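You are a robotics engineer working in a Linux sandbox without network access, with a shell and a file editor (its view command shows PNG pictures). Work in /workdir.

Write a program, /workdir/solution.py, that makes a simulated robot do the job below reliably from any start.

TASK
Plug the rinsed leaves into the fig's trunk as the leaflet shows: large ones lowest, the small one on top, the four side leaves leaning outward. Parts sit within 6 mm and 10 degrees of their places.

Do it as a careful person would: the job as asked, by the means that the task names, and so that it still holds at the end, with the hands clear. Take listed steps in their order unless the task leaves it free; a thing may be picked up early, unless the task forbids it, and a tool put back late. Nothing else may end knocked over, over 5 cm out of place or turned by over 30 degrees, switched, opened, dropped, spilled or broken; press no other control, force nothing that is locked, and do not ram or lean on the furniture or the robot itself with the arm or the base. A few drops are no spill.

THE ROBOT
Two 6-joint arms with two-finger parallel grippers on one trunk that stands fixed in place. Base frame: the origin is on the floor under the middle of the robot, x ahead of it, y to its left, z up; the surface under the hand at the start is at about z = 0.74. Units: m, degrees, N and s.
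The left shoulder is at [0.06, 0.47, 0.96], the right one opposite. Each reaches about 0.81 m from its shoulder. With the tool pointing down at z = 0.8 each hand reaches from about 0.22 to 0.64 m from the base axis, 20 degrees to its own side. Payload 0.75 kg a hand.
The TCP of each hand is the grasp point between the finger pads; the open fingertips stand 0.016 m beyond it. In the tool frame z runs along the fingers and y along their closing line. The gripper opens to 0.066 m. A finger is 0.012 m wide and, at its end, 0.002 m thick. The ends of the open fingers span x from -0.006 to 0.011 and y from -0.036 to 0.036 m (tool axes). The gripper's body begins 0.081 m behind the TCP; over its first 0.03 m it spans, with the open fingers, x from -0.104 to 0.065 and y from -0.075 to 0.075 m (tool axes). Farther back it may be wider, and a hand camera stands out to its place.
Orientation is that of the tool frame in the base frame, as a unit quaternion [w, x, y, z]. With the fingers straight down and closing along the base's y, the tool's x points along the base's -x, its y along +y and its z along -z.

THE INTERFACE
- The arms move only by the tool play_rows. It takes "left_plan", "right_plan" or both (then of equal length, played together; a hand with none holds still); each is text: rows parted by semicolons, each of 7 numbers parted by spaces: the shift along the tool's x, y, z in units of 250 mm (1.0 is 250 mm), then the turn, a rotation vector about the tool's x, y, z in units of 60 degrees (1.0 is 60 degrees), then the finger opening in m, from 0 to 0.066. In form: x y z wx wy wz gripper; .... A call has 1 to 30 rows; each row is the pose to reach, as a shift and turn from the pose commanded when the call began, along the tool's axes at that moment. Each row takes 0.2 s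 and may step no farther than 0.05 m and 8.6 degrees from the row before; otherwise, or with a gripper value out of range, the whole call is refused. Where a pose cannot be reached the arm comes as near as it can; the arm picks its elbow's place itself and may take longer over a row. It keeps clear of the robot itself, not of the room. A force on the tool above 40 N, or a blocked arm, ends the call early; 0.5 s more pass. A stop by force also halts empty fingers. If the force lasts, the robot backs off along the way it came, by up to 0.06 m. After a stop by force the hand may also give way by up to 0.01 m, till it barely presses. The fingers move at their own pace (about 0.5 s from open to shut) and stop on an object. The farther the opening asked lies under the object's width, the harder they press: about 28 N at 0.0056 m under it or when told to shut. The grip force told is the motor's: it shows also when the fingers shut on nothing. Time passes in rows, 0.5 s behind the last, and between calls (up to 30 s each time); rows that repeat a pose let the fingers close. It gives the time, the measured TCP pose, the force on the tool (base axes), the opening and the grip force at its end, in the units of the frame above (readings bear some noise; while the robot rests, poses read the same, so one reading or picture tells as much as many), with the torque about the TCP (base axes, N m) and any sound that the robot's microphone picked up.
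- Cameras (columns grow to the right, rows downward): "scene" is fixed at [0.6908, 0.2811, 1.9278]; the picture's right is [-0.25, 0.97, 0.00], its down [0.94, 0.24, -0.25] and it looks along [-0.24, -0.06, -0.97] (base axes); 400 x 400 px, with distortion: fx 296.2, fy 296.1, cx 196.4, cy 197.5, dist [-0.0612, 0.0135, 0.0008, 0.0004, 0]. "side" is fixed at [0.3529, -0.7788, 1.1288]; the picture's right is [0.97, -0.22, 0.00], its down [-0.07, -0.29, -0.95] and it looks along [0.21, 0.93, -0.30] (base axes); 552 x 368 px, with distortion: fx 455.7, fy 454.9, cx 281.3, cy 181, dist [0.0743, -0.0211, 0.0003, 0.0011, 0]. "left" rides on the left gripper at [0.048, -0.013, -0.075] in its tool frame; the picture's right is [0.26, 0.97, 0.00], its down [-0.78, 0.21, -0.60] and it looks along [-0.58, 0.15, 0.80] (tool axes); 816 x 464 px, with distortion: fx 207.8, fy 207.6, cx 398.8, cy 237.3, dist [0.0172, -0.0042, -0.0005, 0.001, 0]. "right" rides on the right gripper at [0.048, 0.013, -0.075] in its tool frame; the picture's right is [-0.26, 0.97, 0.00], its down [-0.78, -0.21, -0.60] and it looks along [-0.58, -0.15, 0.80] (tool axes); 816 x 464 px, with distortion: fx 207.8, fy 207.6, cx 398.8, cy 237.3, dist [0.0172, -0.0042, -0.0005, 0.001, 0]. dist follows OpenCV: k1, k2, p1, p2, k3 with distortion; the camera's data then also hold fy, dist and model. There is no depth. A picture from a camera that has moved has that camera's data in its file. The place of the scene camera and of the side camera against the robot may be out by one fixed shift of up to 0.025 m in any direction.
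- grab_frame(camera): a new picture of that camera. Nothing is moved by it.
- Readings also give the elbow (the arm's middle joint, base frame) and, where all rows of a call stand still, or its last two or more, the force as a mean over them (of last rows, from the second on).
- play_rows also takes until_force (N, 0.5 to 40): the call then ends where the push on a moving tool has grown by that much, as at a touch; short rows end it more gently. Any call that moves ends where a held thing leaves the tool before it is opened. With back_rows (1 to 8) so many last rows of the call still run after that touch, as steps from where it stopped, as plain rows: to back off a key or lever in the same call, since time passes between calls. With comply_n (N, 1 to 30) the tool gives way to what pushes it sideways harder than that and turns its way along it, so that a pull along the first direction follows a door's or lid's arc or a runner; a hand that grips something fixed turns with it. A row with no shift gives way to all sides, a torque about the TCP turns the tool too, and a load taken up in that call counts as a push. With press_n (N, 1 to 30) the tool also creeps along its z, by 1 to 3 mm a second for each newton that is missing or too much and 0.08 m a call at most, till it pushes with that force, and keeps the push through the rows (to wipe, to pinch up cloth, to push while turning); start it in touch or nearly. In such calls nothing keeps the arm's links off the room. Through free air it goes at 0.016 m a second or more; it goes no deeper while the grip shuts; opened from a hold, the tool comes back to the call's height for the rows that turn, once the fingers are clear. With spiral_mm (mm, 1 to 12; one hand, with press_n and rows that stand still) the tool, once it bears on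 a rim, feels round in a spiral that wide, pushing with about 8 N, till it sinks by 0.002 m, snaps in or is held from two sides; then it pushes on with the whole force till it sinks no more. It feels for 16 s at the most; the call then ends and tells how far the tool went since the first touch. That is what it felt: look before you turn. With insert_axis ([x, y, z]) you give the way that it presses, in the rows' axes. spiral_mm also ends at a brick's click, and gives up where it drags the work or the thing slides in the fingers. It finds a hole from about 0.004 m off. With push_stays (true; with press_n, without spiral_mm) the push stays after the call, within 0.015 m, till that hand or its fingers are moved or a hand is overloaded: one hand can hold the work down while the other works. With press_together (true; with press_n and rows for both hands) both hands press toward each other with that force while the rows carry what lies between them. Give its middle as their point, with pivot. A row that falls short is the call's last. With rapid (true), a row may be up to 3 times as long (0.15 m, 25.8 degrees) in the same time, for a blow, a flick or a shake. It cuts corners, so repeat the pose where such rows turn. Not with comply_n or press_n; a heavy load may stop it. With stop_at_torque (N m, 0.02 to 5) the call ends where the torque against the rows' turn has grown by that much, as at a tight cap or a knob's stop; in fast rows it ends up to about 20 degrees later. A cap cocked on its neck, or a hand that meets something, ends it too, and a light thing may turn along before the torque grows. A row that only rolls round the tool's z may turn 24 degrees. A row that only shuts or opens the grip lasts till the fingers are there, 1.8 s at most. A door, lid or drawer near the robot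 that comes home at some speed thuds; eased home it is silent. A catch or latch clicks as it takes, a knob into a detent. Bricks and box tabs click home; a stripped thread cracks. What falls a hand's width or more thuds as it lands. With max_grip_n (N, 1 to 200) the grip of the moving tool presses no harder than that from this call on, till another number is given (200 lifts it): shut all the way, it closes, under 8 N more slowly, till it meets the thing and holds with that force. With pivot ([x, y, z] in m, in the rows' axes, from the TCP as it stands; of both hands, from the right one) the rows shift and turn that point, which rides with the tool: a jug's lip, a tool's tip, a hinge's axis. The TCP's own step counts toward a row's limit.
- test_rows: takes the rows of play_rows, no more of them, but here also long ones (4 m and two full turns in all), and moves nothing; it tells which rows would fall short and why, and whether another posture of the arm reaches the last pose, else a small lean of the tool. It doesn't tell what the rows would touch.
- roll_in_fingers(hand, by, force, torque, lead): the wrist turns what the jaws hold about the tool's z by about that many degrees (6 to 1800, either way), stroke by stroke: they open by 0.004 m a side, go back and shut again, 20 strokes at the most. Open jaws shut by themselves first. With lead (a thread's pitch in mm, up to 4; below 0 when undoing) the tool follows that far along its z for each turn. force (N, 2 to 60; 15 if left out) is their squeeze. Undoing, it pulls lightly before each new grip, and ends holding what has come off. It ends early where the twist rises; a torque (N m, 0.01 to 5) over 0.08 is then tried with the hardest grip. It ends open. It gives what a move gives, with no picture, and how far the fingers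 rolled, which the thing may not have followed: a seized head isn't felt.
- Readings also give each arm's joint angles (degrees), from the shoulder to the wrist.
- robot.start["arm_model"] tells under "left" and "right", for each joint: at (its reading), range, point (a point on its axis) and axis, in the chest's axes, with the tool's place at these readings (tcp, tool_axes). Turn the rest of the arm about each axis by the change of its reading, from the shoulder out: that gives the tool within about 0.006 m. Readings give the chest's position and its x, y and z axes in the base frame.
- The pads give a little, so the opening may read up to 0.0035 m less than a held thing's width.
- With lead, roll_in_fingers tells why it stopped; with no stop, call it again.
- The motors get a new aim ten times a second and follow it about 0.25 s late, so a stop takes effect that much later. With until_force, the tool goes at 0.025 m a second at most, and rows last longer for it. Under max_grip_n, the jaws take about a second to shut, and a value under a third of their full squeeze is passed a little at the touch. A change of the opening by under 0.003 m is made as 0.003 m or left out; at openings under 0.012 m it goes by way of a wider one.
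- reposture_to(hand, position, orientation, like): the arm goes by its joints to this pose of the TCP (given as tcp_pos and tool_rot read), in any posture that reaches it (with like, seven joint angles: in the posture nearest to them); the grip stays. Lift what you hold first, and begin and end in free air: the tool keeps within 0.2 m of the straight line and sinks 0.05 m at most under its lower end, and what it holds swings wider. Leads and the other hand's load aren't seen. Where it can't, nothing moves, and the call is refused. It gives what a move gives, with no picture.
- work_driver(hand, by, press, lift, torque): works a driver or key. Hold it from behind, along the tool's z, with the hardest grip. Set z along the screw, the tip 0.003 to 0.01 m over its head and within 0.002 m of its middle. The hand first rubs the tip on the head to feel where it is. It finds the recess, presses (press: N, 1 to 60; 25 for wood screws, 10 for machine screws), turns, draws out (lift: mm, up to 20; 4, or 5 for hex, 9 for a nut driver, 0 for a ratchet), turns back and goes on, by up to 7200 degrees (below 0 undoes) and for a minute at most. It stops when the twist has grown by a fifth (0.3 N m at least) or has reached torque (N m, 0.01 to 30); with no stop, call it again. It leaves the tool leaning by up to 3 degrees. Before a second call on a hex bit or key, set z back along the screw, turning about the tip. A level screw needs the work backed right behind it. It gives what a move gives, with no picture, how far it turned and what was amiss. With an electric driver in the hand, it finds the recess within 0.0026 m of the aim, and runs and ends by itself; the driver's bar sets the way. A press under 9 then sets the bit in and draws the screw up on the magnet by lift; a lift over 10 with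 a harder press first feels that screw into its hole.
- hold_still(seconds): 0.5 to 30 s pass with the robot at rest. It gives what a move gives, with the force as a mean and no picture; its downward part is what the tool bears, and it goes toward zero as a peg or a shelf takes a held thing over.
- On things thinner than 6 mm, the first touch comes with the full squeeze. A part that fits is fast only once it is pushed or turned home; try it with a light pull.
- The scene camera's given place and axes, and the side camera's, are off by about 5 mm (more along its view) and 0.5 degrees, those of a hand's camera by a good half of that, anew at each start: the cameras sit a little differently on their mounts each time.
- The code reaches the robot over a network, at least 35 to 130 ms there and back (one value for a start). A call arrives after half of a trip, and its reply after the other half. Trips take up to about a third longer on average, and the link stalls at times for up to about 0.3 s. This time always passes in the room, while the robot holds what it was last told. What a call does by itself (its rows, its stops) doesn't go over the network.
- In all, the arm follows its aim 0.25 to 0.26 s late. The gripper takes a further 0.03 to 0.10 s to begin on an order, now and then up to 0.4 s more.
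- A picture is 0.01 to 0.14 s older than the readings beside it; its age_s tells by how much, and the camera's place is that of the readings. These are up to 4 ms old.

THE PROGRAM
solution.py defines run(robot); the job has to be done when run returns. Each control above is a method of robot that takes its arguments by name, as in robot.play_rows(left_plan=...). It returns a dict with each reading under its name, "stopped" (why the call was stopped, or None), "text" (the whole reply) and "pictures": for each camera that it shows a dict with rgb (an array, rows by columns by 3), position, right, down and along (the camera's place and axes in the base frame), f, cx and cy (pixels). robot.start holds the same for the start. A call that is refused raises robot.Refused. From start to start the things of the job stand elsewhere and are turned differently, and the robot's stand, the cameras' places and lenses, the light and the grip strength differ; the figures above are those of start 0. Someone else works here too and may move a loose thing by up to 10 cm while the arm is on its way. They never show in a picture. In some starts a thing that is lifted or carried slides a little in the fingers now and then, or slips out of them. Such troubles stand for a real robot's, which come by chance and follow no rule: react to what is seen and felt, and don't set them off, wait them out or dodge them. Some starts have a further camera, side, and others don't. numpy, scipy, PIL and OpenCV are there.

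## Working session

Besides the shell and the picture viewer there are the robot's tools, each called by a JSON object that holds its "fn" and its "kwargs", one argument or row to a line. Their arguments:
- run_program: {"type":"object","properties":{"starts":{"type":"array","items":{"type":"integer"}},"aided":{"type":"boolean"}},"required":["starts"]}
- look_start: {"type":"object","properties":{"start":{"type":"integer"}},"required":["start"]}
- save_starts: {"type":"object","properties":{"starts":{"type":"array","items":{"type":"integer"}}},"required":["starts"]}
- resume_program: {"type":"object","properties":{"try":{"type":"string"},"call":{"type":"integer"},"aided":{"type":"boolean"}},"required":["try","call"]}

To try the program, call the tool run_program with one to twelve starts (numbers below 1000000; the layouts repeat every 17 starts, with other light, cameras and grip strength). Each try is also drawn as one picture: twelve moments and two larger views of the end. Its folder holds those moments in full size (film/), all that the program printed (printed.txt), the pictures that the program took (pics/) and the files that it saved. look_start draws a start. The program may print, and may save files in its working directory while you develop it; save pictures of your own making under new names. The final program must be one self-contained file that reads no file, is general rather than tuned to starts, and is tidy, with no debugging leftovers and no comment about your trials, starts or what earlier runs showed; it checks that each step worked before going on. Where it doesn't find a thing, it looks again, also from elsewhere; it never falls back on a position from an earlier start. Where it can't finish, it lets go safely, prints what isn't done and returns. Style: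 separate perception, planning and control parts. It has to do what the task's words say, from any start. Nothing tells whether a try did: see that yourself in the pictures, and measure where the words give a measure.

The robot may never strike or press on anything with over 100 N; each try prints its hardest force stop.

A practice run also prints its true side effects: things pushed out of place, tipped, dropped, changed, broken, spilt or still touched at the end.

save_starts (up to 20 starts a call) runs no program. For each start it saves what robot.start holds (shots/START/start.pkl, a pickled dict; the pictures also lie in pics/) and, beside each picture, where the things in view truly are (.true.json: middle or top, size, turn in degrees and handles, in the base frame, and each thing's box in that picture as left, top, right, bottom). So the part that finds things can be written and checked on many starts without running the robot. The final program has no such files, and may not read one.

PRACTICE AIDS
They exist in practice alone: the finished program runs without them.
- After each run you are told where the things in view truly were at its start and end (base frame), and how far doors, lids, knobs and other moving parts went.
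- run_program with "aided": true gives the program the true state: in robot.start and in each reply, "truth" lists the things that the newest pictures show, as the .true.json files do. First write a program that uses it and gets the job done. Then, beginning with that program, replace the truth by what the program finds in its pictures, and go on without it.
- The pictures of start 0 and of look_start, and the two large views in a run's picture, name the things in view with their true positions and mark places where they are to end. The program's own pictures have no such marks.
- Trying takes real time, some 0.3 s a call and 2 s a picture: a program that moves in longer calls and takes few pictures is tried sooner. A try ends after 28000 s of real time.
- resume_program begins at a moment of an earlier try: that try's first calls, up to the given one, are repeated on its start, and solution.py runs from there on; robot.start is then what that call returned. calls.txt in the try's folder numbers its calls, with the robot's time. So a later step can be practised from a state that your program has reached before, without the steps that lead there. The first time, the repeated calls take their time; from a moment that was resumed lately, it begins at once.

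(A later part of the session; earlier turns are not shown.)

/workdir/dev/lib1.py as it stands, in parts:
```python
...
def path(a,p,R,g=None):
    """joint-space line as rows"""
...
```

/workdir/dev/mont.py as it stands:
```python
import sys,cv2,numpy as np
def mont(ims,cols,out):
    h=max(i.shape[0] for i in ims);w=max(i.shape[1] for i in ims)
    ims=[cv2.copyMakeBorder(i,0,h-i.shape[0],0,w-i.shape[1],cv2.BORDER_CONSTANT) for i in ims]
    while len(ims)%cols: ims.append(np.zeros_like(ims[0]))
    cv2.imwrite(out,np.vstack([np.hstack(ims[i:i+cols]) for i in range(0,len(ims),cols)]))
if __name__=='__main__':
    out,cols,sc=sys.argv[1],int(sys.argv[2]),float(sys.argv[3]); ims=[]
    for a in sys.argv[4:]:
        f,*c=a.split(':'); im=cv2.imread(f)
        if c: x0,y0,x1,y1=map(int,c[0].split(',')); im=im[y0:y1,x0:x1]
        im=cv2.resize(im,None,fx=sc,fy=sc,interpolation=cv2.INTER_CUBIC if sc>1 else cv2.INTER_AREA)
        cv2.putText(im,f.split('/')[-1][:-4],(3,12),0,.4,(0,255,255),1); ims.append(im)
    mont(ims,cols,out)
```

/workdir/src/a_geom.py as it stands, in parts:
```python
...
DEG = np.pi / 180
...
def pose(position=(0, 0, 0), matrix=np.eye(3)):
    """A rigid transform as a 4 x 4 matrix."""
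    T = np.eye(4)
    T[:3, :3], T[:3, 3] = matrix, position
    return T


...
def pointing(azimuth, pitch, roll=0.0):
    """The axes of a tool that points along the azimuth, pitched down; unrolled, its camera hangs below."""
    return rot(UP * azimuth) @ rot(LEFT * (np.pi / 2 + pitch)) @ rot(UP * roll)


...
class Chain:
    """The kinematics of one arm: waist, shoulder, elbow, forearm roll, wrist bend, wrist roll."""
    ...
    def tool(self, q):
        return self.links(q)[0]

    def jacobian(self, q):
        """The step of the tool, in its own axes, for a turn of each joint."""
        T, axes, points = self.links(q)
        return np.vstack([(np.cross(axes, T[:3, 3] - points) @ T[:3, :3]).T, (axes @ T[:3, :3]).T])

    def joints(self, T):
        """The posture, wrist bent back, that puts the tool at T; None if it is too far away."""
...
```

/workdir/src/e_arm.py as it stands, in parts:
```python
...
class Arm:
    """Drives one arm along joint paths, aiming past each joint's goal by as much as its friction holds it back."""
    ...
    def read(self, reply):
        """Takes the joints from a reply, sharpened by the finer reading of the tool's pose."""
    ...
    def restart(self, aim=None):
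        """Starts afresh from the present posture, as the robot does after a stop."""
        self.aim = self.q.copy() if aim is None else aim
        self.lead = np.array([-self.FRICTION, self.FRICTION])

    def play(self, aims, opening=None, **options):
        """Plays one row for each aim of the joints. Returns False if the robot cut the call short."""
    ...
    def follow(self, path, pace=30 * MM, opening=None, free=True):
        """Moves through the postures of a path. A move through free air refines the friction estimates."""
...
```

```bash
cd /workdir; cat src/e_arm.py; cat dev/t_arm.py; cat dev/vis0.py
```

```text
# ==================================================================== control: arms

class Arm:
    """Drives one arm along joint paths, aiming past each joint's goal by as much as its friction holds it back."""

    FRICTION = np.array([0.15, 0.8, 0.45, 0.15, 0.1, 0.1]) * DEG

    def __init__(self, robot, name):
        self.robot, self.name, self.chain = robot, name, Chain(name)
        self.read(robot.start)
        self.asked = self.opening
        self.restart()

    def read(self, reply):
        """Takes the joints from a reply, sharpened by the finer reading of the tool's pose."""
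        w, x, y, z = reply[self.name + "_tool_rot"]
        T = pose(reply[self.name + "_tcp_pos"], Rotation.from_quat([x, y, z, w]).as_matrix())
        q = np.delete(reply[self.name + "_joint angles"], 2) * DEG
        weight = 1 / np.repeat([0.1 * MM, 0.06 * DEG], 3)
        J, rest = self.chain.jacobian(q) * weight[:, None], step_of(inv(self.chain.tool(q)) @ T) * weight
        self.q = q + np.linalg.solve(J.T @ J + np.eye(6) / (0.04 * DEG) ** 2, J.T @ rest)
        self.opening = reply[self.name + "_width"]

    def restart(self, aim=None):
        """Starts afresh from the present posture, as the robot does after a stop."""
        self.aim = self.q.copy() if aim is None else aim
        self.lead = np.array([-self.FRICTION, self.FRICTION])

    def play(self, aims, opening=None, **options):
        """Plays one row for each aim of the joints. Returns False if the robot cut the call short."""
        self.asked = self.asked if opening is None else opening
        for first in range(0, len(aims), 30):
            start = inv(self.chain.tool(self.aim))
            steps = [step_of(start @ self.chain.tool(q)) / np.repeat([0.25, 60 * DEG], 3) for q in aims[first:first + 30]]
            rows = ";".join(" ".join(f"{v:.6f}" for v in (*step, self.asked)) for step in steps)
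            reply = self.robot.play_rows(**{self.name + "_plan": rows}, **options)
            self.read(reply)
            self.aim = aims[first:first + 30][-1]
            if reply["stopped"] or "short" in reply["text"]:
                self.restart()
                return False
        return True

    def follow(self, path, pace=30 * MM, opening=None, free=True):
        """Moves through the postures of a path. A move through free air refines the friction estimates."""
        start, last, aims = self.q, self.q, []
        lead, way = self.aim - self.q, np.zeros(6)
        for q in path:
            moving = np.abs(q - last) > 0.02 * DEG
            way = np.where(moving, np.sign(q - last), way)
            lead = np.where(moving, np.where(way > 0, self.lead[1], self.lead[0]), lead)
            goal = np.where(moving, q, last)
            sweep = np.abs(goal - last)
            reach = length(self.chain.jacobian((goal + last) / 2)[:3] @ (goal - last))
            count = int(max(reach / pace, sweep.sum() / (pace / MM * 0.25 * DEG + 2 * DEG))) + 1
            aims += [last + (goal - last) * k / count + lead for k in range(1, count + 1)]
            last = goal
        if not self.play(aims + aims[-1:] * 2, opening):
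            return False
        if free:
            lag = np.clip(last - self.q, -DEG, DEG) * (way != 0)
            far = np.abs(last - start) > 3 * DEG
            self.lead += lag * np.array([(way < 0) | far, (way > 0) | far])
        return True

    def grip(self, opening, **options):
        return self.play([self.aim] * 3, opening, **options)


np.set_printoptions(precision=2,suppress=True,linewidth=220)
def run(robot):
    for name,sg in (('right',1),('left',-1)):
        a=Arm(robot,name); c=a.chain
        T=pose([.36,-.25*sg,1.05],pointing(70*DEG*sg,15*DEG)); q=c.joints(T); x,y,z,w=Rotation.from_matrix(T[:3,:3]).as_quat()
        r=robot.reposture_to(hand=name,position=list(map(float,T[:3,3])),orientation=[w,x,y,z],like=list(map(float,np.insert(q/DEG,2,0))))
        a.read(r); a.restart(q)
        def go(T,tag,pace=.03):
            q=c.joints(T); q0=a.q; ok=a.follow([q],pace); E=c.tool(a.q)
            print(tag,ok,'err',(E[:3,3]-T[:3,3])*1e3,round(gap(E,T)[1]/DEG,2),'dq',(q-q0)/DEG,'eq',(a.q-q)/DEG,'off',(a.aim-a.q)/DEG)
        for T in (pose([.47,-.03*sg,1.0],pointing(10*DEG*sg,5*DEG)),pose([.5,-.02*sg,1.02],pointing(100*DEG*sg,0))):
            go(T,'far'); go(T,'trim'); go(T,'trim')
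            for d in ([0,0,-10],[2,0,0],[0,2,0],[-1,0,0],[0,-1,0],[0,0,-5],[1,1,0],[0,0,-20],[0,0,20],[0,0,-3],[-1.5,1,0]):
                T=pose(np.array(d)*MM)@T; go(T,str(d).ljust(14),.005)
            q0=a.q; a.grip(.03); print('creep',(a.q-q0)/DEG,(c.tool(a.q)-c.tool(q0))[:3,3]*1e3)
        go(pose([.3,-.3*sg,1.05],pointing(70*DEG*sg,15*DEG)),'far')
import sys,pickle,json
exec(open('/workdir/src/a_geom.py').read())
np.set_printoptions(precision=2,suppress=True,linewidth=200)
from mont import mont
ANY,GREEN,DARK,LEAF=0,1,2,3
class Picture:
    def __init__(s,d):
        s.rgb=d['rgb']; s.im=d['rgb'].astype(np.float32)
        u,_,vt=np.linalg.svd(np.c_[d['right'],d['down'],d['along']]); s.pose=pose(d['position'],u@vt)
        s.f=np.array([d['f'],d.get('fy',d['f'])]); s.c=np.array([d['cx'],d['cy']]); s.k=np.array(d.get('dist',np.zeros(5)),float)
    def pixels(s,X):
        z=np.maximum(X[...,2],1e-3);x=X[...,0]/z;y=X[...,1]/z;r=np.minimum(x*x+y*y,5.5);k1,k2,p1,p2,k3=s.k
        g=1+r*(k1+r*(k2+r*k3))
        return np.stack([x*g+2*p1*x*y+p2*(r+2*x*x),y*g+p1*(r+2*y*y)+2*p2*x*y],-1)*s.f+s.c
    def sample(s,u): 
        u=u.astype(np.float32); return cv2.remap(s.im,u[...,0],u[...,1],cv2.INTER_LINEAR,borderMode=cv2.BORDER_REPLICATE)
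    def inside(s,u,m=3): h,w=s.im.shape[:2]; return (u[:,0]>m)&(u[:,1]>m)&(u[:,0]<w-m)&(u[:,1]<h-m)
def greenness(P): return (P[...,1]-P[...,0]+.25*(P[...,1]-P[...,2]))/(P[...,1]+P[...,0]+20)
def normals(pic,X,T,O):
    u=pic.pixels(X); t=unit(pic.pixels(X+T*2e-4)-u); n=np.c_[-t[:,1],t[:,0]]
    sg=np.sum((pic.pixels(X+O*2e-4)-u)*n,1); return u,n*np.where(sg<0,-1,1)[:,None]
def find(pic,u,n,kind,reach):
    s=np.arange(-reach-2,reach+2.01,.5); t=np.c_[n[:,1],-n[:,0]]
    P=sum(pic.sample(u[:,None]+n[:,None]*s[:,None]+t[:,None]*k) for k in (-1.2,0,1.2))/3
    D=P[:,5:-3]-P[:,3:-5]; inner=P[:,:-8]; outer=P[:,8:]; s=s[4:-4]
    lum=D.mean(-1); mag=np.sqrt(lum**2+4*((D-lum[...,None])**2).mean(-1))
    st=mag/((inner+outer).mean(-1)/2+25)
    g=np.clip((greenness(inner)+.02)/.08,0.02,1)
    st=np.where(kind[:,None]==GREEN,st*g,st); st=np.where(kind[:,None]==DARK,st*(lum>0)*np.clip((130-inner.mean(-1))/50,0,1),st)
    G=greenness(P); dg=G[:,3:-5]-G[:,5:-3]; lf=kind[:,None]==LEAF
    mag=np.where(lf,dg,mag); st=np.where(lf,np.maximum(dg,0)*3*np.clip((.03-greenness(outer))/.05,0,1),st)
    pk=np.zeros(mag.shape,bool); pk[:,1:-1]=(mag[:,1:-1]>=mag[:,:-2])&(mag[:,1:-1]>mag[:,2:])
    sc=pk*st/(st+.12)*np.exp(-.5*(s/(.8*reach))**2); j=np.clip(sc.argmax(1),1,len(s)-2); i=np.arange(len(u))
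    a,b,c=mag[i,j-1],mag[i,j],mag[i,j+1]; off=s[j]+.5*np.clip(.5*(a-c)/np.minimum(a-2*b+c,-1e-6),-1,1)
    w=pk[i,j]*st[i,j]**2/(st[i,j]**2+.05**2)
    return off,w
def seg(a,b,out,kind,n):
    a=np.array(a,float);b=np.array(b,float); k=(np.arange(n)+.5)/n
    return np.c_[a+(b-a)*k[:,None],np.tile(unit(b-a),(n,1)),np.tile(out,(n,1)),np.full(n,kind)]
def box_edges(c,h,eye,kind,sp,inner=ANY,skip_bottom=False):
    c=np.array(c,float);h=np.array(h,float);E=[];I=np.eye(3)
    for a in range(3):
        b,d=(a+1)%3,(a+2)%3
        for sb in(-1,1):
            for sd in(-1,1):
                v1=sb*(eye[b]-c[b])>h[b]; v2=sd*(eye[d]-c[d])>h[d]
                if not(v1 or v2): continue
                if skip_bottom and ((b==2 and sb<0) or (d==2 and sd<0)): continue
                m=c+I[b]*sb*h[b]+I[d]*sd*h[d]; e=I[a]*(h[a]-min(.001,h[a]*.2))
                E.append(seg(m-e,m+e,I[b]*sb*(not v1 or v2)+I[d]*sd*(not v2 or v1),inner if v1 and v2 else kind,max(3,int(2*h[a]/sp))))
    return np.vstack(E)
def cone_edges(c,z0,r0,z1,r1,eye,kind,n):
    d=eye[:2]-np.array(c[:2]); D=np.linalg.norm(d); re=r0+(r1-r0)*(eye[2]-z0)/(z1-z0)
    if abs(re)>=D: return np.zeros((0,10))
    E=[]
    for sg in(-1,1):
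        a=bearing(d)+sg*np.arccos(re/D); o=np.array([np.cos(a),np.sin(a),0]); b=np.array([c[0],c[1],0])
        E.append(seg(b+o*r0+UP*z0,b+o*r1+UP*z1,o,kind,n))
    return np.vstack(E)
def corners(c,h): return np.array([[a,b,d] for a in(-1,1) for b in(-1,1) for d in(-1,1)])*h+c
def draw(pic,sets,crop=None,s=2):
    im=cv2.resize(pic.rgb[...,::-1],None,fx=s,fy=s,interpolation=cv2.INTER_CUBIC)
    for U,col in sets:
        for u in U:
            if abs(u).max()<3000: cv2.circle(im,tuple((((u+.5)*s-.5)*16).astype(int)),12,col,-1,cv2.LINE_AA,4)
    if crop is not None: x0,y0,x1,y1=[max(0,int(v)) for v in crop]; im=im[y0*s:y1*s,x0*s:x1*s]
    return im
def qmat(q): return Rotation.from_quat([q[1],q[2],q[3],q[0]]).as_matrix()
def loadpic(path):
    d=json.load(open(path[:-4]+'.json')); d['rgb']=cv2.imread(path)[...,::-1].copy(); return Picture(d)
def mount(h):
    s=1 if h=='right' else -1
    a=unit([-.5768,-.1525*s,.8025]); r=unit([-.256*s,.9667,0]); r=unit(r-a*(a@r)); return pose([.048,.013*s,-.075],np.c_[r,np.cross(a,r),a])
def gn(groups,x,prior,sched,verbose=False):
    """groups: list of (pic, fn(x)->(X,T,O,kind) in the camera frame, idx of params, visible(x)->mask); prior(x)->residuals"""
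    x=np.array(x,float)
    for reach in sched:
        H=np.zeros((len(x),len(x)));g=np.zeros(len(x));sup=[]
        for pic,fn,idx,vis in groups:
            X,T,O,kind,f2=fn(x); u,n=normals(pic,X,T,O); ok=pic.inside(u)&(X[:,2]>.01)
            if vis: ok&=vis(x,X)
            if ok.sum()<3: sup.append(0); continue
            off,w=find(pic,u[ok],n[ok],kind[ok],reach)
            J=np.zeros((ok.sum(),len(idx)))
            for c,i in enumerate(idx):
                y=x.copy();y[i]+=1e-5; J[:,c]=np.sum((pic.pixels(f2(y)[ok])-u[ok])*n[ok],1)/1e-5
            sup.append(np.mean((w>.4)&(abs(off)<1)))
            w=w/(1+(off/(.25*reach))**2)**1.5/(.25*reach)**2*.3
            H[np.ix_(idx,idx)]+=J.T@(J*w[:,None]); g[idx]+=J.T@(w*off)
        r=prior(x); Jp=np.array([(prior(x+1e-6*e)-r)/1e-6 for e in np.eye(len(x))]).T
        x=x+np.linalg.solve(H+Jp.T@Jp,g-Jp.T@r)
        if verbose: print(reach,np.round(np.mean(sup),3))
    return x,sup
```

View /workdir/start0/pics/000_side.png

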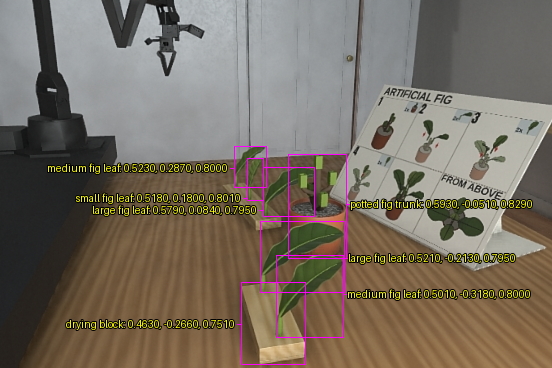

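```bash
cd /workdir; cat dev/clear1.py; cat dev/fitleaf2.py; cat dev/fitfing2.py; cat shots/0/pics/000_scene.true.json | head -c 3500
```

```text
exec(open('/workdir/src/a_geom.py').read())
np.set_printoptions(precision=2,suppress=True,linewidth=200)
from scipy.interpolate import CubicSpline
S=np.array([0,.04,.1,.2,.3,.4,.5,.6,.7,.8,.88,.95,1.0]); W=CubicSpline(S,[.05,.25,.43,.64,.705,.77,.93,1,.955,.82,.635,.39,.02])
LEAF=dict(L=(.0015,.027,.135,37,54,.0405),M=(.001,.027,.1035,25,45,.032),S=(.0003,.027,.076,8,30,.024))
def blade(k,n=34,m=11):
    x0,z0,L,a,b,hw=LEAF[k]; s=np.linspace(0,1,n)**1.3; th=(a+b*s)*DEG; r=L/(b*DEG)
    M=np.c_[x0+r*(np.cos(a*DEG)-np.cos(th)),0*s,z0+r*(np.sin(th)-np.sin(a*DEG))]; N=np.c_[-np.cos(th),0*s,np.sin(th)]
    return np.vstack([M+(hw*W(s))[:,None]*(v*np.array([0,1,0])+.2*abs(v)*N) for v in np.linspace(-1,1,m)])
BLD={k:blade(k) for k in LEAF}
stem=np.array([[.004*np.cos(a),.004*np.sin(a),z] for a in np.arange(8)*np.pi/4 for z in np.arange(0,.028,.004)])
def corners(c,h): return np.array([[a,b,d] for a in(-1,1) for b in(-1,1) for d in(-1,1)])*h+c
def boxc(c,h,n=3): g=np.linspace(-1,1,n); return np.array([[a,b,d] for a in g for b in g for d in np.linspace(-1,1,9)])*h+c
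SOCK=dict(l=(0,.028,.118,90),r=(0,-.028,.118,-90),f=(.028,0,.146,0),n=(-.028,0,.146,180),t=(0,0,.178,0))
def potc(skip):
    P=[boxc([x,y,z-.0115],[.0058,.0058,.0115]) for k,(x,y,z,_) in SOCK.items() if k!=skip]
    P.append([[.007*np.cos(a),.007*np.sin(a),z] for a in np.arange(12)*np.pi/6 for z in np.arange(.07,.156,.004)])
    P.append([[.052*np.cos(a),.052*np.sin(a),.08] for a in np.arange(60)*np.pi/30])
    for k in 'fn':
        if k!=skip: P.append([[SOCK[k][0]*u,y,.108+.015*u+z] for u in np.linspace(0,1,8) for y,z in((.004,0),(-.004,0),(0,.004),(0,-.004))])
    return np.vstack(P)
ST=[(16,9.2,-.6,0,1.8),(-30,18.2,-17.9,4.7,22.4),(-37,19.6,-20.4,5.4,24.9),(-44,27,-23,6.1,25.7),(-52,28,-25.7,6.9,26.7),(-57,24,-24,7.3,27.3),(-70,20,-22,7,28)]
FING=np.array([(x,y,z) for z,a,b,c,d in ST for x in(a,b) for y in(c,d)])*MM
def grip(w):
    S=[Solid((FING+[0,w/2,0])*[1,s,1]) for s in(1,-1)]
    for c,h in [((0,0,-.085),(.025,.075,.016)),((.053,0,-.086),(.013,.025,.014)),((-.075,0,-.105),(.03,.024,.027)),((-.01,0,-.15),(.04,.04,.055))]: S.append(Solid(corners(np.array(c),np.array(h))))
    return S
def toolR(az,p):
    z=np.array([np.cos(az)*np.cos(p),np.sin(az)*np.cos(p),-np.sin(p)]); y=np.array([-np.sin(az),np.cos(az),0]); return np.c_[np.cross(y,z),y,z]
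def grasp(alpha,pitch,d,h,roll=0):
    R=toolR(-alpha*DEG,pitch*DEG)@rot([0,0,roll*DEG]); return pose(UP*h-R@[.0035,0,d],R)
def clr(G,T,P): Q=apply(inv(T),P); return min(s.distance(Q).min() for s in G)
def placed(k,leaf): x,y,z,a=SOCK[k]; return apply(upright([x,y,z],a*DEG),np.vstack([BLD[leaf],stem]))
def env(k,others):
    x,y,z,a0=SOCK[k]; return apply(inv(upright([x,y,z],a0*DEG)),np.vstack([potc(k)]+[placed(*o) for o in others]))
G=grip(.014); own=boxc([0,0,-.0115],[.0058,.0058,.0115],5)
AL=np.arange(0,181,15); PI=[-10,0,10,20,30,40,50,60,70,80]
def table(title,P,roll=0):
    print(title); print('     '+''.join('%7d'%a for a in AL))
    for p in PI:
        row=[]
        for a in AL:
            best=max((min(clr(G,grasp(a,p,d,h,roll),P),.03),h,d) for d in(.010,) for h in np.arange(.004,.026,.002)); row.append('%4.0f/%-2d'%(best[0]*1e3,round(best[1]*1e3)))
        print('%4d '%p+''.join(row))
if __name__=='__main__':
    for lf in 'LMS': table('own blade + socket '+lf,np.vstack([BLD[lf][BLD[lf][:,2]>.029],own]))
    for ttl,lf,k,others in [('large 2nd','L','l',[('r','L')]),('medium 2nd','M','f',[('l','L'),('r','L'),('n','M')]),('medium first of all','M','f',[('n','M')]),('small','S','t',[('l','L'),('r','L'),('n','M'),('f','M')])]:
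        table(ttl,np.vstack([BLD[lf][BLD[lf][:,2]>.029],own,env(k,others)]))
from fitleaf import *
import fitleaf
fitleaf.GREEN=LEAF
print([(i,h,round(s,2)) for i,h,T,s in B])
xl,i1=run('large',views(range(12),.0525)+views(range(13,21),-.105),[.004,.026,.132,35*DEG,55*DEG,0],.04)
xm,i2=run('medium',views(range(12),-.0525)+views(range(13,21),.105),[.003,.026,.102,25*DEG,42*DEG,0],.032)
xs,i3=run('small',views(range(13,21),0),[.001,.027,.077,8*DEG,26*DEG,0],.024)
for x in(xl,xm,xs): print(x[7:].reshape(4,K)*1e3)
mont([i1[k] for k in (0,5,8,10)]+[i2[k] for k in (2,4,6,11)]+i3,4,'../tmp/a.png'); pickle.dump((xl,xm,xs),open('leaf_lms.pkl','wb'))
from vis0 import *
L=pickle.load(open('../runs/011_start2/log.pkl','rb'))
Z=np.array([15.5,8,0,-10,-20,-30,-37,-40,-44,-48,-52,-55.5])*MM; K=len(Z)
XH=np.interp(-Z,np.array([-15.5,37,40,44,48,52,55.5])*MM,np.array([9,20.5,24,28.5,29.5,28,23])*MM)
XL=np.interp(-Z,np.array([-15.5,48,52,55.5])*MM,np.array([0.5,-23,-23,-20])*MM)
YI=np.interp(-Z,np.array([-15.5,56])*MM,np.array([0,7])*MM)
YO=np.interp(-Z,np.array([-15.5,20,37,56])*MM,np.array([1.5,15,22,25])*MM)
P0=np.r_[XH,XL,YI,YO,-.0015]; NP=len(P0)
def verts(p,w,s):
    xh,xl,yi,yo=p[:4*K].reshape(4,K); zl=Z.copy(); zl[0]+=p[-1]
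    return np.array([np.c_[x,s*(y+w/2),z] for x,y,z in((xh,yi,Z),(xh,yo,Z),(xl,yo,zl),(xl,yi,zl))])
def edges(p,w):
    E=[]
    for s in(1,-1):
        V=verts(p,w,s); c=V.mean(0)
        for a in range(4):
            for k in range(K-1): E.append(seg(V[a,k],V[a,k+1],unit(V[a,k]+V[a,k+1]-c[k]-c[k+1]),DARK,5 if k<6 else 3))
        for a in(1,3): E.append(seg(V[a,0],V[(a+1)%4,0],[0,0,1],DARK,5))
    return np.vstack(E)
def mask(pic,T,p,w,m=None,s2=3):
    if m is None: m=np.zeros((464*s2,816*s2),np.uint8)
    for s in(1,-1):
        V=verts(p,w,s)
        for k in range(K-1):
            U=pic.pixels(apply(T,V[:,k:k+2].reshape(-1,3))); cv2.fillConvexPoly(m,cv2.convexHull((((U+.5)*s2-.5)*8).astype(np.int32)),1,8,3)
    return m
def silhouette(pic,T,p,w,extra=None):
    E=edges(p,w); m=mask(pic,T,p,w,None if extra is None else extra.copy()); X=apply(T,E[:,:3]); u,n=normals(pic,X,E[:,3:6]@T[:3,:3].T,E[:,6:9]@T[:3,:3].T)
    def at(q): q=np.round((q+.5)*3-.5).astype(int); return m[np.clip(q[:,1],0,m.shape[0]-1),np.clip(q[:,0],0,m.shape[1]-1)]>0
    a,b=at(u+n*1.2)|at(u+n*3),at(u-n*1.2)|at(u-n*3); sg=np.where(a,-1,1); return (a!=b)&pic.inside(u),n*sg[:,None],u
views=[]
for i,e in enumerate(L):
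    h=list(e['pic'])[0]; pic=Picture(e['pic'][h]); r=e['read']
    if i<11: views.append((pic,inv(mount(h)),r[h+'_width'],0 if h=='right' else 1,None))
    elif i>=14: views.append((pic,inv(pic.pose)@pose(r['right_tcp_pos'],qmat(L[14]['read']['right_tool_rot'])@rot([0,0,DEG*(0,-30,-60,-90,-60,0,30,60,90)[i-14]])),r['right_width'],i-12,'x'))
x=np.r_[P0,np.zeros(6*12)]
def Tof(x,v):
    k=NP+6*v[3]; T=v[1]@nudge(x[k:k+6])
    return T@nudge(np.zeros(6)) if v[4] is None else nudge(x[-6:])@T
def prior(x,tight):
    d=(x[:4*K]-P0[:4*K]).reshape(4,K); q=x[NP:].reshape(-1,6)
    return np.r_[np.diff(d,2).ravel()/tight,d.ravel()/.004,(x[NP-1]-P0[-1])/.001,(q[:2]/np.array([.002]*3+[.01]*3)).ravel(),(q[2:-1]/np.array([.002]*3+[.01]*3)).ravel(),q[-1]/np.array([.01]*3+[.05]*3)]
if __name__=='__main__':
  for reach,tight in [(22,2e-5),(22,2e-5),(18,5e-5),(14,1e-4),(14,1e-4),(10,1e-4),(10,2e-4),(8,3e-4),(6,5e-4),(5,1e-3),(4,1e-3),(3,1e-3),(3,1e-3),(2,1e-3),(2,1e-3)]:
    H=np.zeros((len(x),len(x)));g=np.zeros(len(x));sup=[];ims=[]
    for v in views:
        pic,w=v[0],v[2]; T=Tof(x,v); ok,n,u=silhouette(pic,T,x[:NP],w,None if v[4] is None else mask(pic,Tof(x,views[1]),x[:NP],.066)); u,n=u[ok],n[ok]
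        off,wt=find(pic,u,n,np.full(len(u),DARK),reach); idx=list(range(NP))+list(range(NP+6*v[3],NP+6*v[3]+6))+(list(range(len(x)-6,len(x))) if v[4] else [])
        J=np.zeros((len(u),len(idx))); E0=edges(x[:NP],w)[ok,:3]
        for c,i in enumerate(idx):
            y=x.copy();y[i]+=1e-5; J[:,c]=np.sum((pic.pixels(apply(Tof(y,v),edges(y[:NP],w)[ok,:3] if i<NP else E0))-u)*n,1)/1e-5
        sup.append(np.mean((wt>.4)&(abs(off)<1))); wt=wt/(1+(off/(.25*reach))**2)**1.5/(.25*reach)**2*.3
        H[np.ix_(idx,idx)]+=J.T@(J*wt[:,None]); g[idx]+=J.T@(wt*off)
        ims.append((pic,u))
    r=prior(x,tight); Jp=np.array([(prior(x+1e-6*e,tight)-r)/1e-6 for e in np.eye(len(x))]).T
    x=x+np.linalg.solve(H+Jp.T@Jp,g-Jp.T@r); print(reach,np.round(sup,2))
  print(Z*1e3); print(x[:4*K].reshape(4,K)*1e3,x[NP-1]*1e3); print(x[NP:].reshape(-1,6)*[1e3,1e3,1e3,57.3,57.3,57.3]); pickle.dump(x,open('fing2.pkl','wb'))
  def br(p): p.rgb=(255*(p.rgb/255.)**.6).astype('uint8'); return p
  mont([draw(br(ims[i][0]),[(ims[i][1],(255,0,255))],(230,0,500,190),2) for i in(11,14,19)]+[draw(br(ims[i][0]),[(ims[i][1],(255,0,255))],(230,0,500,190),2) for i in(12,16,17)],3,'../tmp/a.png')
{"time_s": 0.0, "things": [{"name": "potted fig trunk", "centre": [0.593, -0.051, 0.829], "size": [0.104, 0.104, 0.178], "yaw": -85.0, "tilt": 0, "foot_top_z": [0.74, 0.918], "box": [103, 213, 133, 241]}, {"name": "medium fig leaf", "centre": [0.523, 0.287, 0.8], "size": [0.08, 0.064, 0.114], "yaw": 10.0, "tilt": 2, "foot_top_z": [0.741, 0.858], "box": [201, 223, 219, 242]}, {"name": "small fig leaf", "centre": [0.518, 0.18, 0.801], "size": [0.033, 0.048, 0.114], "yaw": 10.0, "tilt": 2, "foot_top_z": [0.743, 0.858], "box": [175, 220, 189, 226]}, {"name": "large fig leaf", "centre": [0.579, 0.084, 0.795], "size": [0.122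, 0.081, 0.108], "yaw": 10.0, "tilt": 2, "foot_top_z": [0.739, 0.852], "box": [139, 218, 163, 248]}, {"name": "large fig leaf", "centre": [0.521, -0.213, 0.795], "size": [0.122, 0.081, 0.108], "yaw": 1.0, "tilt": 2, "foot_top_z": [0.739, 0.852], "box": [69, 186, 93, 213]}, {"name": "medium fig leaf", "centre": [0.501, -0.318, 0.8], "size": [0.08, 0.064, 0.114], "yaw": 1.0, "tilt": 2, "foot_top_z": [0.741, 0.858], "box": [47, 180, 70, 195]}, {"name": "drying block", "centre": [0.463, -0.266, 0.751], "size": [0.145, 0.056, 0.022], "yaw": -89.0, "tilt": 0, "foot_top_z": [0.74, 0.762], "box": [64, 176, 101, 198]}]}
```

```bash
cd /workdir; cat > dev/t_stair.py <<'E'

np.set_printoptions(precision=2,suppress=True,linewidth=220)
def run(robot):
    name,sg='right',1
    a=Arm(robot,name); c=a.chain
    T=pose([.36,-.25*sg,1.05],pointing(70*DEG*sg,15*DEG)); q=c.joints(T); x,y,z,w=Rotation.from_matrix(T[:3,:3]).as_quat()
    r=robot.reposture_to(hand=name,position=list(map(float,T[:3,3])),orientation=[w,x,y,z],like=list(map(float,np.insert(q/DEG,2,0))))
    a.read(r); a.restart(q)
    q=c.joints(pose([.5,-.02*sg,1.02],pointing(100*DEG*sg,0))); a.follow([q]); print(q/DEG)
    q0=a.q.copy(); a0=a.aim.copy()
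    for k in range(5):
        a.play([a.aim]*2); print('hold',(a.q-q0)/DEG)
    for j in (0,1,2,4):
        for d in [1]*5+[-1]*9+[1]*4:
            aim=a.aim.copy(); aim[j]+=d*(.3 if j==1 else .15)*DEG; a.play([aim]*2); print(j,'%.2f'%((a.aim-a0)[j]/DEG),(a.q-q0)/DEG)
E
cat src/a_geom.py src/e_arm.py dev/t_stair.py > solution.py; head -c 2500 runs/016_start2/printed.txt
```

```text
far True err [ -2.82  -0.73 -15.38] 1.61 dq [  52.53   44.64  -45.14  158.6     1.   -112.24] eq [ 0.21  0.92  0.94 -0.01  0.03  0.37] off [-0.06 -0.12 -1.39  0.16  0.07 -0.47]
trim True err [ 1.05  0.3  -1.96] 0.41 dq [-0.21 -0.92 -0.94  0.01 -0.03 -0.37] eq [-0.04  0.34 -0.41  0.49  0.02 -0.44] off [-0.32 -2.06 -0.98 -0.34 -0.12 -0.02]
trim True err [ 1.07 -0.28  1.7 ] 0.36 dq [ 0.04 -0.34  0.41 -0.49 -0.02  0.44] eq [-0.05 -0.   -0.41  0.49 -0.08 -0.45] off [-0.01 -2.06 -0.09 -0.63 -0.04  0.19]
[0, 0, -10]    True err [ 0.67  0.93 -1.86] 0.34 dq [ 0.05  1.07  0.74 -1.37 -0.38  2.05] eq [-0.06  0.27 -0.2  -0.03  0.22 -0.21] off [ 0.05 -0.39  0.11 -0.6  -0.26  0.4 ]
[2, 0, 0]      True err [ 1.46 -0.54  3.25] 0.51 dq [-0.16 -0.12 -0.07 -0.06 -0.01  0.14] eq [-0.17 -0.18 -0.13 -0.26 -0.02  0.25] off [-0.15 -1.88 -0.86 -0.34 -0.23  0.15]
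[0, 2, 0]      True err [ 1.89 -2.36  0.12] 0.47 dq [ 0.29  0.45 -0.39  0.5   0.01 -0.56] eq [-0.29 -0.18  0.13  0.2   0.21  0.16] off [ 0.34 -0.21 -0.98 -0.04 -0.45 -0.18]
[-1, 0, 0]     True err [-0.86  1.8  -0.21] 0.35 dq [ 0.4   0.11  0.01 -0.16 -0.31 -0.12] eq [ 0.17  0.15 -0.26  0.15  0.01 -0.48] off [ 0.17 -0.36 -0.73 -0.49 -0.27  0.3 ]
[0, -1, 0]     True err [ 1.54 -1.34 -3.18] 0.47 dq [-0.23 -0.29  0.52 -0.26 -0.    0.64] eq [-0.25  0.24  0.19 -0.33  0.11  0.05] off [ 0.1  -2.12 -0.08 -0.15 -0.37  0.1 ]
[0, 0, -5]     True err [ 0.59 -0.63  3.12] 0.54 dq [ 0.25  0.31 -0.05 -0.09 -0.34  0.73] eq [-0.11 -0.31  0.07 -0.2   0.03  0.38] off [ 0.27 -0.05 -1.05  0.05 -0.29 -0.28]
[1, 1, 0]      True err [-0.66  1.02 -1.49] 0.59 dq [ 0.05  0.52 -0.46  0.27  0.07 -0.57] eq [ 0.04 -0.02  0.02  0.22  0.46  0.17] off [ 0.23 -0.03 -1.07 -0.26 -0.39  0.13]
[0, 0, -20]    True err [-0.68 -1.09 -5.55] 0.92 dq [-0.04  2.29  0.39 -1.84 -1.4   2.82] eq [ 0.06  0.33  0.18  0.47  0.   -0.49] off [ 0.04 -0.36 -0.26 -0.43 -0.3   0.2 ]
[0, 0, 20]     True err [ 0.01 -0.37  2.46] 0.61 dq [-0.06 -2.6  -0.59  1.15  0.94 -2.5 ] eq [ 0.05 -0.1  -0.11  0.01 -0.37  0.28] off [-0.01 -2.02 -0.97 -0.27 -0.02 -0.15]
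[0, 0, -3]     True err [-0.2   0.69 -0.32] 0.41 dq [-0.05  0.43  0.18 -0.27  0.23  0.18] eq [ 0.07  0.2  -0.13 -0.15 -0.22  0.49] off [-0.08 -0.56 -0.13 -0.28  0.2  -0.29]
[-1.5, 1, 0]   True err [-2.19  2.25 -1.34] 0.29 dq [ 0.15 -0.17  0.08  0.33  0.06 -0.6 ] eq [ 0.3   0.14 -0.06  0.08  0.02  0.1 ] off [-0.07 -2.17 -0.07 -0.35  0.18 -0.25]
creep [ 0.01 -0.03 -0.01 -0.1   0.21  0.  ] [-0.23  0.83  0.15]
far True err [-0.78 -0.26  1.7
```

{"fn": "run_program", "kwargs": {
  "starts": [2],
  "aided": true
}}

```text
start 2: the program ran to its end; ended at 83 s after 79 calls; force stops 0; side effects: none; picture: runs/017_start2/film.png
truly, at the start (base frame, m): potted fig trunk middle [0.595, -0.037, 0.829], turned -77.0 degrees; medium fig leaf middle [0.443, 0.304, 0.8], turned 9.0 degrees; small fig leaf middle [0.437, 0.197, 0.801], turned 9.0 degrees; large fig leaf middle [0.498, 0.1, 0.795], turned 9.0 degrees; large fig leaf middle [0.482, -0.195, 0.795], turned 19.0 degrees; medium fig leaf middle [0.496, -0.301, 0.8], turned 19.0 degrees; drying block middle [0.423, 0.195, 0.751], turned -81.0 degrees; drying block middle [0.444, -0.264, 0.751], turned -71.0 degrees
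truly, at the end (base frame, m): potted fig trunk middle [0.595, -0.037, 0.829], turned -77.0 degrees; medium fig leaf middle [0.443, 0.304, 0.8], turned 9.0 degrees; small fig leaf middle [0.437, 0.197, 0.801], turned 9.0 degrees; large fig leaf middle [0.498, 0.1, 0.795], turned 9.0 degrees; large fig leaf middle [0.482, -0.195, 0.795], turned 19.0 degrees; medium fig leaf middle [0.496, -0.301, 0.8], turned 19.0 degrees; drying block middle [0.423, 0.195, 0.751], turned -81.0 degrees; drying block middle [0.444, -0.264, 0.751], turned -71.0 degrees; leaflet middle [0.831, 0.084, 0.873], turned -97.0 degrees
32]
0 0.00 [-0.32  0.42  0.37 -0.1  -0.36 -0.6 ]
1 0.30 [-0.32  0.37  0.42 -0.14 -0.71 -0.11]
1 0.60 [-0.25  0.47  0.35 -0.11 -0.69 -0.31]
1 0.90 [-0.25  0.84  0.2  -0.13 -0.71 -0.32]
1 1.20 [-0.16  1.24  0.09 -0.11 -0.63 -0.21]
1 1.50 [-0.14  1.4   0.12 -0.12 -0.58 -0.17]
1 1.20 [-0.13  1.45 -0.02 -0.13 -0.59 -0.01]
1 0.90 [-0.13  1.48 -0.09 -0.14 -0.62  0.19]
1 0.60 [-0.13  1.48 -0.13 -0.14 -0.62  0.15]
1 0.30 [-0.11  1.5  -0.23 -0.1  -0.56  0.09]
1 0.00 [-0.11  1.48 -0.26 -0.12 -0.57  0.06]
1 -0.30 [-0.11  1.43 -0.22 -0.32 -0.54  0.09]
1 -0.60 [-0.11  1.4  -0.25 -0.21 -0.57  0.08]
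1 -0.90 [-0.11  1.39 -0.33 -0.21 -0.58 -0.02]
1 -1.20 [-0.12  1.19 -0.52 -0.22 -0.58 -0.01]
1 -0.90 [-0.12  1.03 -0.51 -0.22 -0.58 -0.09]
1 -0.60 [-0.12  1.   -0.52 -0.2  -0.57 -0.1 ]
1 -0.30 [-0.12  0.99 -0.53 -0.2  -0.57 -0.2 ]
1 0.00 [-0.12  0.99 -0.53 -0.2  -0.57 -0.2 ]
2 0.15 [-0.11  0.99 -0.52 -0.21 -0.58 -0.2 ]
2 0.30 [-0.11  0.99 -0.52 -0.21 -0.58 -0.2 ]
2 0.45 [-0.11  0.99 -0.52 -0.32 -0.57  0.11]
2 0.60 [-0.09  0.97 -0.23 -0.31 -0.57  0.08]
2 0.75 [-0.08  0.97  0.07 -0.28 -0.56 -0.2 ]
2 0.60 [-0.06  0.98  0.08 -0.28 -0.55 -0.2 ]
2 0.45 [-0.06  0.98  0.07 -0.28 -0.56 -0.22]
2 0.30 [-0.06  0.97  0.06 -0.32 -0.56  0.11]
2 0.15 [-0.08  0.97 -0.12 -0.33 -0.59  0.2 ]
2 0.00 [-0.08  0.94 -0.14 -0.3  -0.56  0.31]
2 -0.15 [-0.08  0.96 -0.66 -0.29 -0.56  0.06]
2 -0.30 [-0.09  0.97 -1.14 -0.29 -0.55  0.3 ]
2 -0.45 [-0.08  0.97 -1.18 -0.3  -0.55  0.28]
2 -0.60 [-0.09  0.99 -1.25 -0.3  -0.56  0.27]
2 -0.45 [-0.08  0.98 -1.26 -0.3  -0.55  0.28]
2 -0.30 [-0.07  0.95 -0.89 -0.25 -0.3   0.08]
2 -0.15 [-0.07  0.97 -0.9  -0.23 -0.33  0.07]
2 0.00 [-0.07  0.97 -0.9  -0.23 -0.33  0.07]
4 0.15 [-0.07  0.97 -0.9  -0.23 -0.33  0.07]
4 0.30 [-0.07  0.97 -0.89 -0.23 -0.34  0.07]
4 0.45 [-0.07  0.96 -0.84 -0.12  0.02 -0.02]
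4 0.60 [-0.07  0.97 -0.83 -0.13  0.01 -0.02]
4 0.75 [-0.07  0.97 -0.82 -0.13  0.   -0.03]
4 0.60 [-0.06  0.95 -0.57 -0.12  0.04 -0.13]
4 0.45 [-0.07  0.95 -0.31 -0.13  0.02 -0.34]
4 0.30 [-0.06  0.93 -0.01 -0.02  0.04 -0.41]
4 0.15 [-0.07  0.92  0.14  0.    0.06 -0.52]
4 0.00 [-0.07  0.91  0.17 -0.01 -0.33 -0.41]
4 -0.15 [-0.07  0.9   0.14 -0.02 -0.35 -0.45]
4 -0.30 [-0.07  0.91  0.08 -0.04 -0.37 -0.42]
4 -0.45 [-0.06  0.86  0.1  -0.1  -0.66 -0.4 ]
4 -0.60 [-0.06  0.86  0.07 -0.1  -0.7  -0.31]
4 -0.45 [-0.06  0.85  0.08 -0.08 -0.7  -0.38]
4 -0.30 [-0.05  0.87 -0.24 -0.13 -0.7  -0.12]
4 -0.15 [-0.06  0.88 -0.51 -0.22 -0.7  -0.04]
4 0.00 [-0.04  0.89 -0.52 -0.19 -0.38  0.  ]
```

```bash
cd /workdir; head -25 runs/017_start2/printed.txt; tail -5 runs/017_start2/calls.txt | cut -c1-400
```

```text
[ 28.09  46.    64.59 -83.45 -73.1   68.43]
hold [-0.   -0.01 -0.01 -0.01  0.    0.08]
hold [ 0.01 -0.   -0.02 -0.01  0.01  0.08]
hold [ 0.    0.03 -0.08 -0.02  0.    0.09]
hold [-0.01  0.08 -0.15 -0.02 -0.08  0.04]
hold [ 0.    0.07 -0.14 -0.02 -0.06  0.08]
0 0.15 [ 0.    0.08 -0.15 -0.02 -0.07  0.06]
0 0.30 [ 0.19  0.07 -0.14 -0.01 -0.07 -0.12]
0 0.45 [ 0.3   0.29 -0.22  0.01 -0.36 -0.43]
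0 0.60 [ 0.4   0.31 -0.22  0.07 -0.38 -0.44]
0 0.75 [ 0.56  0.31 -0.19  0.16 -0.38 -0.42]
0 0.60 [ 0.57  0.3  -0.15  0.08 -0.39 -0.25]
0 0.45 [ 0.57  0.3  -0.14  0.08 -0.39 -0.25]
0 0.30 [ 0.46  0.36 -0.22 -0.03 -0.45 -0.13]
0 0.15 [ 0.4   0.33 -0.21 -0.02 -0.37 -0.12]
0 0.00 [ 0.17  0.33 -0.22 -0.11 -0.34 -0.01]
0 -0.15 [ 0.03  0.36 -0.26 -0.21 -0.34  0.08]
0 -0.30 [-0.05  0.38 -0.3  -0.21 -0.4  -0.3 ]
0 -0.45 [-0.3   0.35 -0.23 -0.2  -0.37 -0.29]
0 -0.60 [-0.51  0.39 -0.3  -0.22 -0.41 -0.13]
0 -0.45 [-0.52  0.4  -0.32 -0.22 -0.46 -0.11]
0 -0.30 [-0.49  0.4  -0.05 -0.2  -0.43 -0.31]
0 -0.15 [-0.32  0.39 -0.06 -0.17 -0.33 -0.32]
0 0.00 [-0.32  0.42  0.37 -0.1  -0.36 -0.6 ]
1 0.30 [-0.32  0.37  0.42 -0.14 -0.71 -0.11]
75 79.3 s play_rows
76 80.3 s play_rows
77 81.2 s play_rows
78 82.2 s play_rows
79 83.2 s play_rows
```

```bash
cd /workdir; cat > tmp/an.py <<'E'
exec(open('src/a_geom.py').read())
import re
np.set_printoptions(precision=2,suppress=True,linewidth=220)
c=Chain('right'); q0=np.array([ 28.09,46.,64.59,-83.45,-73.1,68.43])*DEG
J=c.jacobian(q0); R=c.tool(q0)[:3,:3]
for l in open('runs/017_start2/printed.txt').readlines()[6:]:
    m=re.match(r'(\d) (\S+) \[(.*)\]',l)
    if not m: continue
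    d=np.array(m[3].split(),float); d[int(m[1])]-=float(m[2]); s=J@(d*DEG)
    print(m[1],m[2].rjust(5),d,R@s[:3]*1e3,R@s[3:]/DEG)
print(R@J[:3]*DEG*1e3)
E
python3 tmp/an.py | awk 'NR%2==0 || NR>72'
```

```text
0  0.30 [-0.11  0.07 -0.14 -0.01 -0.07 -0.12] [ 0.92 -0.73  0.16] [ 0.07 -0.18 -0.04]
0  0.60 [-0.2   0.31 -0.22  0.07 -0.38 -0.44] [ 1.09 -1.39 -1.23] [ 0.23 -0.3   0.13]
0  0.60 [-0.03  0.3  -0.15  0.08 -0.39 -0.25] [-0.39 -0.15 -1.5 ] [ 0.18 -0.05  0.3 ]
0  0.30 [ 0.16  0.36 -0.22 -0.03 -0.45 -0.13] [-2.04  1.34 -1.97] [0.09 0.01 0.59]
0  0.00 [ 0.17  0.33 -0.22 -0.11 -0.34 -0.01] [-1.89  1.44 -2.05] [-0.02  0.06  0.52]
0 -0.30 [ 0.25  0.38 -0.3  -0.21 -0.4  -0.3 ] [-2.66  2.1  -2.32] [-0.01 -0.29  0.7 ]
0 -0.60 [ 0.09  0.39 -0.3  -0.22 -0.41 -0.13] [-1.43  0.87 -2.45] [-0.05 -0.12  0.55]
0 -0.30 [-0.19  0.4  -0.05 -0.2  -0.43 -0.31] [ 0.33 -1.5  -3.96] [-0.12 -0.06  0.28]
0  0.00 [-0.32  0.42  0.37 -0.1  -0.36 -0.6 ] [ 1.03 -2.79 -6.46] [-0.22  0.08  0.05]
1  0.60 [-0.25 -0.13  0.35 -0.11 -0.69 -0.31] [-1.06 -2.7  -0.19] [ 0.11 -0.12  0.43]
1  1.20 [-0.16  0.04  0.09 -0.11 -0.63 -0.21] [-1.   -1.66 -0.49] [ 0.11 -0.1   0.46]
1  1.20 [-0.13  0.25 -0.02 -0.13 -0.59 -0.01] [-0.76 -1.22 -2.15] [-0.    0.17  0.46]
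1  0.60 [-0.13  0.88 -0.13 -0.14 -0.62  0.15] [-0.1  -0.83 -8.08] [-0.27  0.79  0.5 ]
1  0.00 [-0.11  1.48 -0.26 -0.12 -0.57  0.06] [  0.69  -0.24 -13.59] [-0.48  1.12  0.46]
1 -0.60 [-0.11  2.   -0.25 -0.21 -0.57  0.08] [  1.05  -0.01 -19.37] [-0.81  1.57  0.49]
1 -1.20 [-0.12  2.39 -0.52 -0.22 -0.58 -0.01] [  1.88   0.33 -21.86] [-0.85  1.58  0.5 ]
1 -0.60 [-0.12  1.6  -0.52 -0.2  -0.57 -0.1 ] [  1.2   -0.04 -13.54] [-0.45  0.8   0.48]
1  0.00 [-0.12  0.99 -0.53 -0.2  -0.57 -0.2 ] [ 0.66 -0.34 -7.09] [-0.14  0.16  0.48]
2  0.30 [-0.11  0.99 -0.82 -0.21 -0.58 -0.2 ] [ 1.01 -0.02 -5.37] [-0.01 -0.1   0.5 ]
2  0.60 [-0.09  0.97 -0.83 -0.31 -0.57  0.08] [ 0.76  0.12 -5.42] [-0.13  0.1   0.55]
2  0.60 [-0.06  0.98 -0.52 -0.28 -0.55 -0.2 ] [ 0.13  0.1  -7.32] [-0.21  0.12  0.55]
2  0.30 [-0.06  0.97 -0.24 -0.32 -0.56  0.11] [-0.42 -0.16 -9.  ] [-0.42  0.65  0.57]
2  0.00 [-0.08  0.94 -0.14 -0.3  -0.56  0.31] [-0.43 -0.41 -9.22] [-0.48  0.91  0.55]
2 -0.30 [-0.09  0.97 -0.84 -0.29 -0.55  0.3 ] [ 0.86  0.14 -5.33] [-0.15  0.32  0.52]
2 -0.60 [-0.09  0.99 -0.65 -0.3  -0.56  0.27] [ 0.53 -0.02 -6.69] [-0.25  0.47  0.54]
2 -0.30 [-0.07  0.95 -0.59 -0.25 -0.3   0.08] [ 1.13  0.22 -6.81] [-0.28  0.31  0.3 ]
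2  0.00 [-0.07  0.97 -0.9  -0.23 -0.33  0.07] [ 1.58  0.49 -5.06] [-0.12  0.05  0.32]
4  0.30 [-0.07  0.97 -0.89 -0.23 -0.64  0.07] [ 0.57  0.3  -4.73] [-0.01  0.08  0.61]
4  0.60 [-0.07  0.97 -0.83 -0.13 -0.59 -0.02] [ 0.75  0.3  -4.84] [0.04 0.08 0.52]
4  0.60 [-0.06  0.95 -0.57 -0.12 -0.56 -0.13] [ 0.34  0.16 -6.19] [-0.05  0.19  0.5 ]
4  0.30 [-0.06  0.93 -0.01 -0.02 -0.26 -0.41] [ 0.49 -0.14 -9.41] [-0.28  0.42  0.19]
4  0.00 [-0.07  0.91  0.17 -0.01 -0.33 -0.41] [  0.05  -0.42 -10.16] [-0.33  0.57  0.24]
4 -0.30 [-0.07  0.91  0.08 -0.04 -0.07 -0.42] [  0.99  -0.21 -10.04] [-0.4   0.45  0.01]
4 -0.60 [-0.06  0.86  0.07 -0.1  -0.1  -0.31] [ 0.71 -0.17 -9.61] [-0.43  0.48  0.07]
4 -0.30 [-0.05  0.87 -0.24 -0.13 -0.4  -0.12] [ 0.15  0.   -7.57] [-0.24  0.41  0.37]
4  0.00 [-0.04  0.89 -0.52 -0.19 -0.38  0.  ] [ 0.54  0.33 -6.31] [-0.19  0.27  0.38]
[[ -7.85   0.92  -1.62   1.21   3.19   0.  ]
 [  7.68   0.49  -0.87   0.21   0.56   0.  ]
 [  0.   -10.47  -5.98   3.1   -1.28  -0.  ]]
```

```bash
cd /workdir/dev; cat mont.py; cat > ../tmp/v.py <<'E'
import pickle,sys,cv2
sys.path.insert(0,'/workdir/dev')
from mont import mont
L=pickle.load(open('/workdir/runs/012_start2/log.pkl','rb'))
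print([(i,list(e['pic'])) for i,e in enumerate(L)])
ims=[cv2.resize(list(L[i]['pic'].values())[0]['rgb'][:,130:680,::-1],None,fx=1.2,fy=1.2,interpolation=cv2.INTER_CUBIC) for i in (6,8,10,12)]
mont(ims,2,'/workdir/tmp/a.png')
L=pickle.load(open('/workdir/runs/008_start2/log.pkl','rb'))
print([(i,list(e['pic'])) for i,e in enumerate(L)])
L=pickle.load(open('/workdir/runs/003_start2/log.pkl','rb'))
print([(i,list(e['pic'])) for i,e in enumerate(L)]); print(L[0]['read'].keys())
E
python3 ../tmp/v.py
```

```text
import sys,cv2,numpy as np
def mont(ims,cols,out):
    h=max(i.shape[0] for i in ims);w=max(i.shape[1] for i in ims)
    ims=[cv2.copyMakeBorder(i,0,h-i.shape[0],0,w-i.shape[1],cv2.BORDER_CONSTANT) for i in ims]
    while len(ims)%cols: ims.append(np.zeros_like(ims[0]))
    cv2.imwrite(out,np.vstack([np.hstack(ims[i:i+cols]) for i in range(0,len(ims),cols)]))
if __name__=='__main__':
    out,cols,sc=sys.argv[1],int(sys.argv[2]),float(sys.argv[3]); ims=[]
    for a in sys.argv[4:]:
        f,*c=a.split(':'); im=cv2.imread(f)
        if c: x0,y0,x1,y1=map(int,c[0].split(',')); im=im[y0:y1,x0:x1]
        im=cv2.resize(im,None,fx=sc,fy=sc,interpolation=cv2.INTER_CUBIC if sc>1 else cv2.INTER_AREA)
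        cv2.putText(im,f.split('/')[-1][:-4],(3,12),0,.4,(0,255,255),1); ims.append(im)
    mont(ims,cols,out)
[(0, ['left']), (1, ['left']), (2, ['left']), (3, ['left']), (4, ['left']), (5, ['left']), (6, ['right']), (7, ['right']), (8, ['right']), (9, ['right']), (10, ['right']), (11, ['right']), (12, ['right'])]
[(0, ['right']), (1, ['right']), (2, ['right']), (3, ['right']), (4, ['right']), (5, ['right']), (6, ['right']), (7, ['right']), (8, ['right']), (9, ['right']), (10, ['right']), (11, ['right']), (12, ['right']), (13, ['right']), (14, ['right']), (15, ['right']), (16, ['right']), (17, ['right']), (18, ['right']), (19, ['right']), (20, ['right'])]Traceback (most recent call last):
  File "/workdir/dev/../tmp/v.py", line 11, in <module>
    print([(i,list(e['pic'])) for i,e in enumerate(L)]); print(L[0]['read'].keys())
                   ~^^^^^^^
KeyError: 'pic'
```

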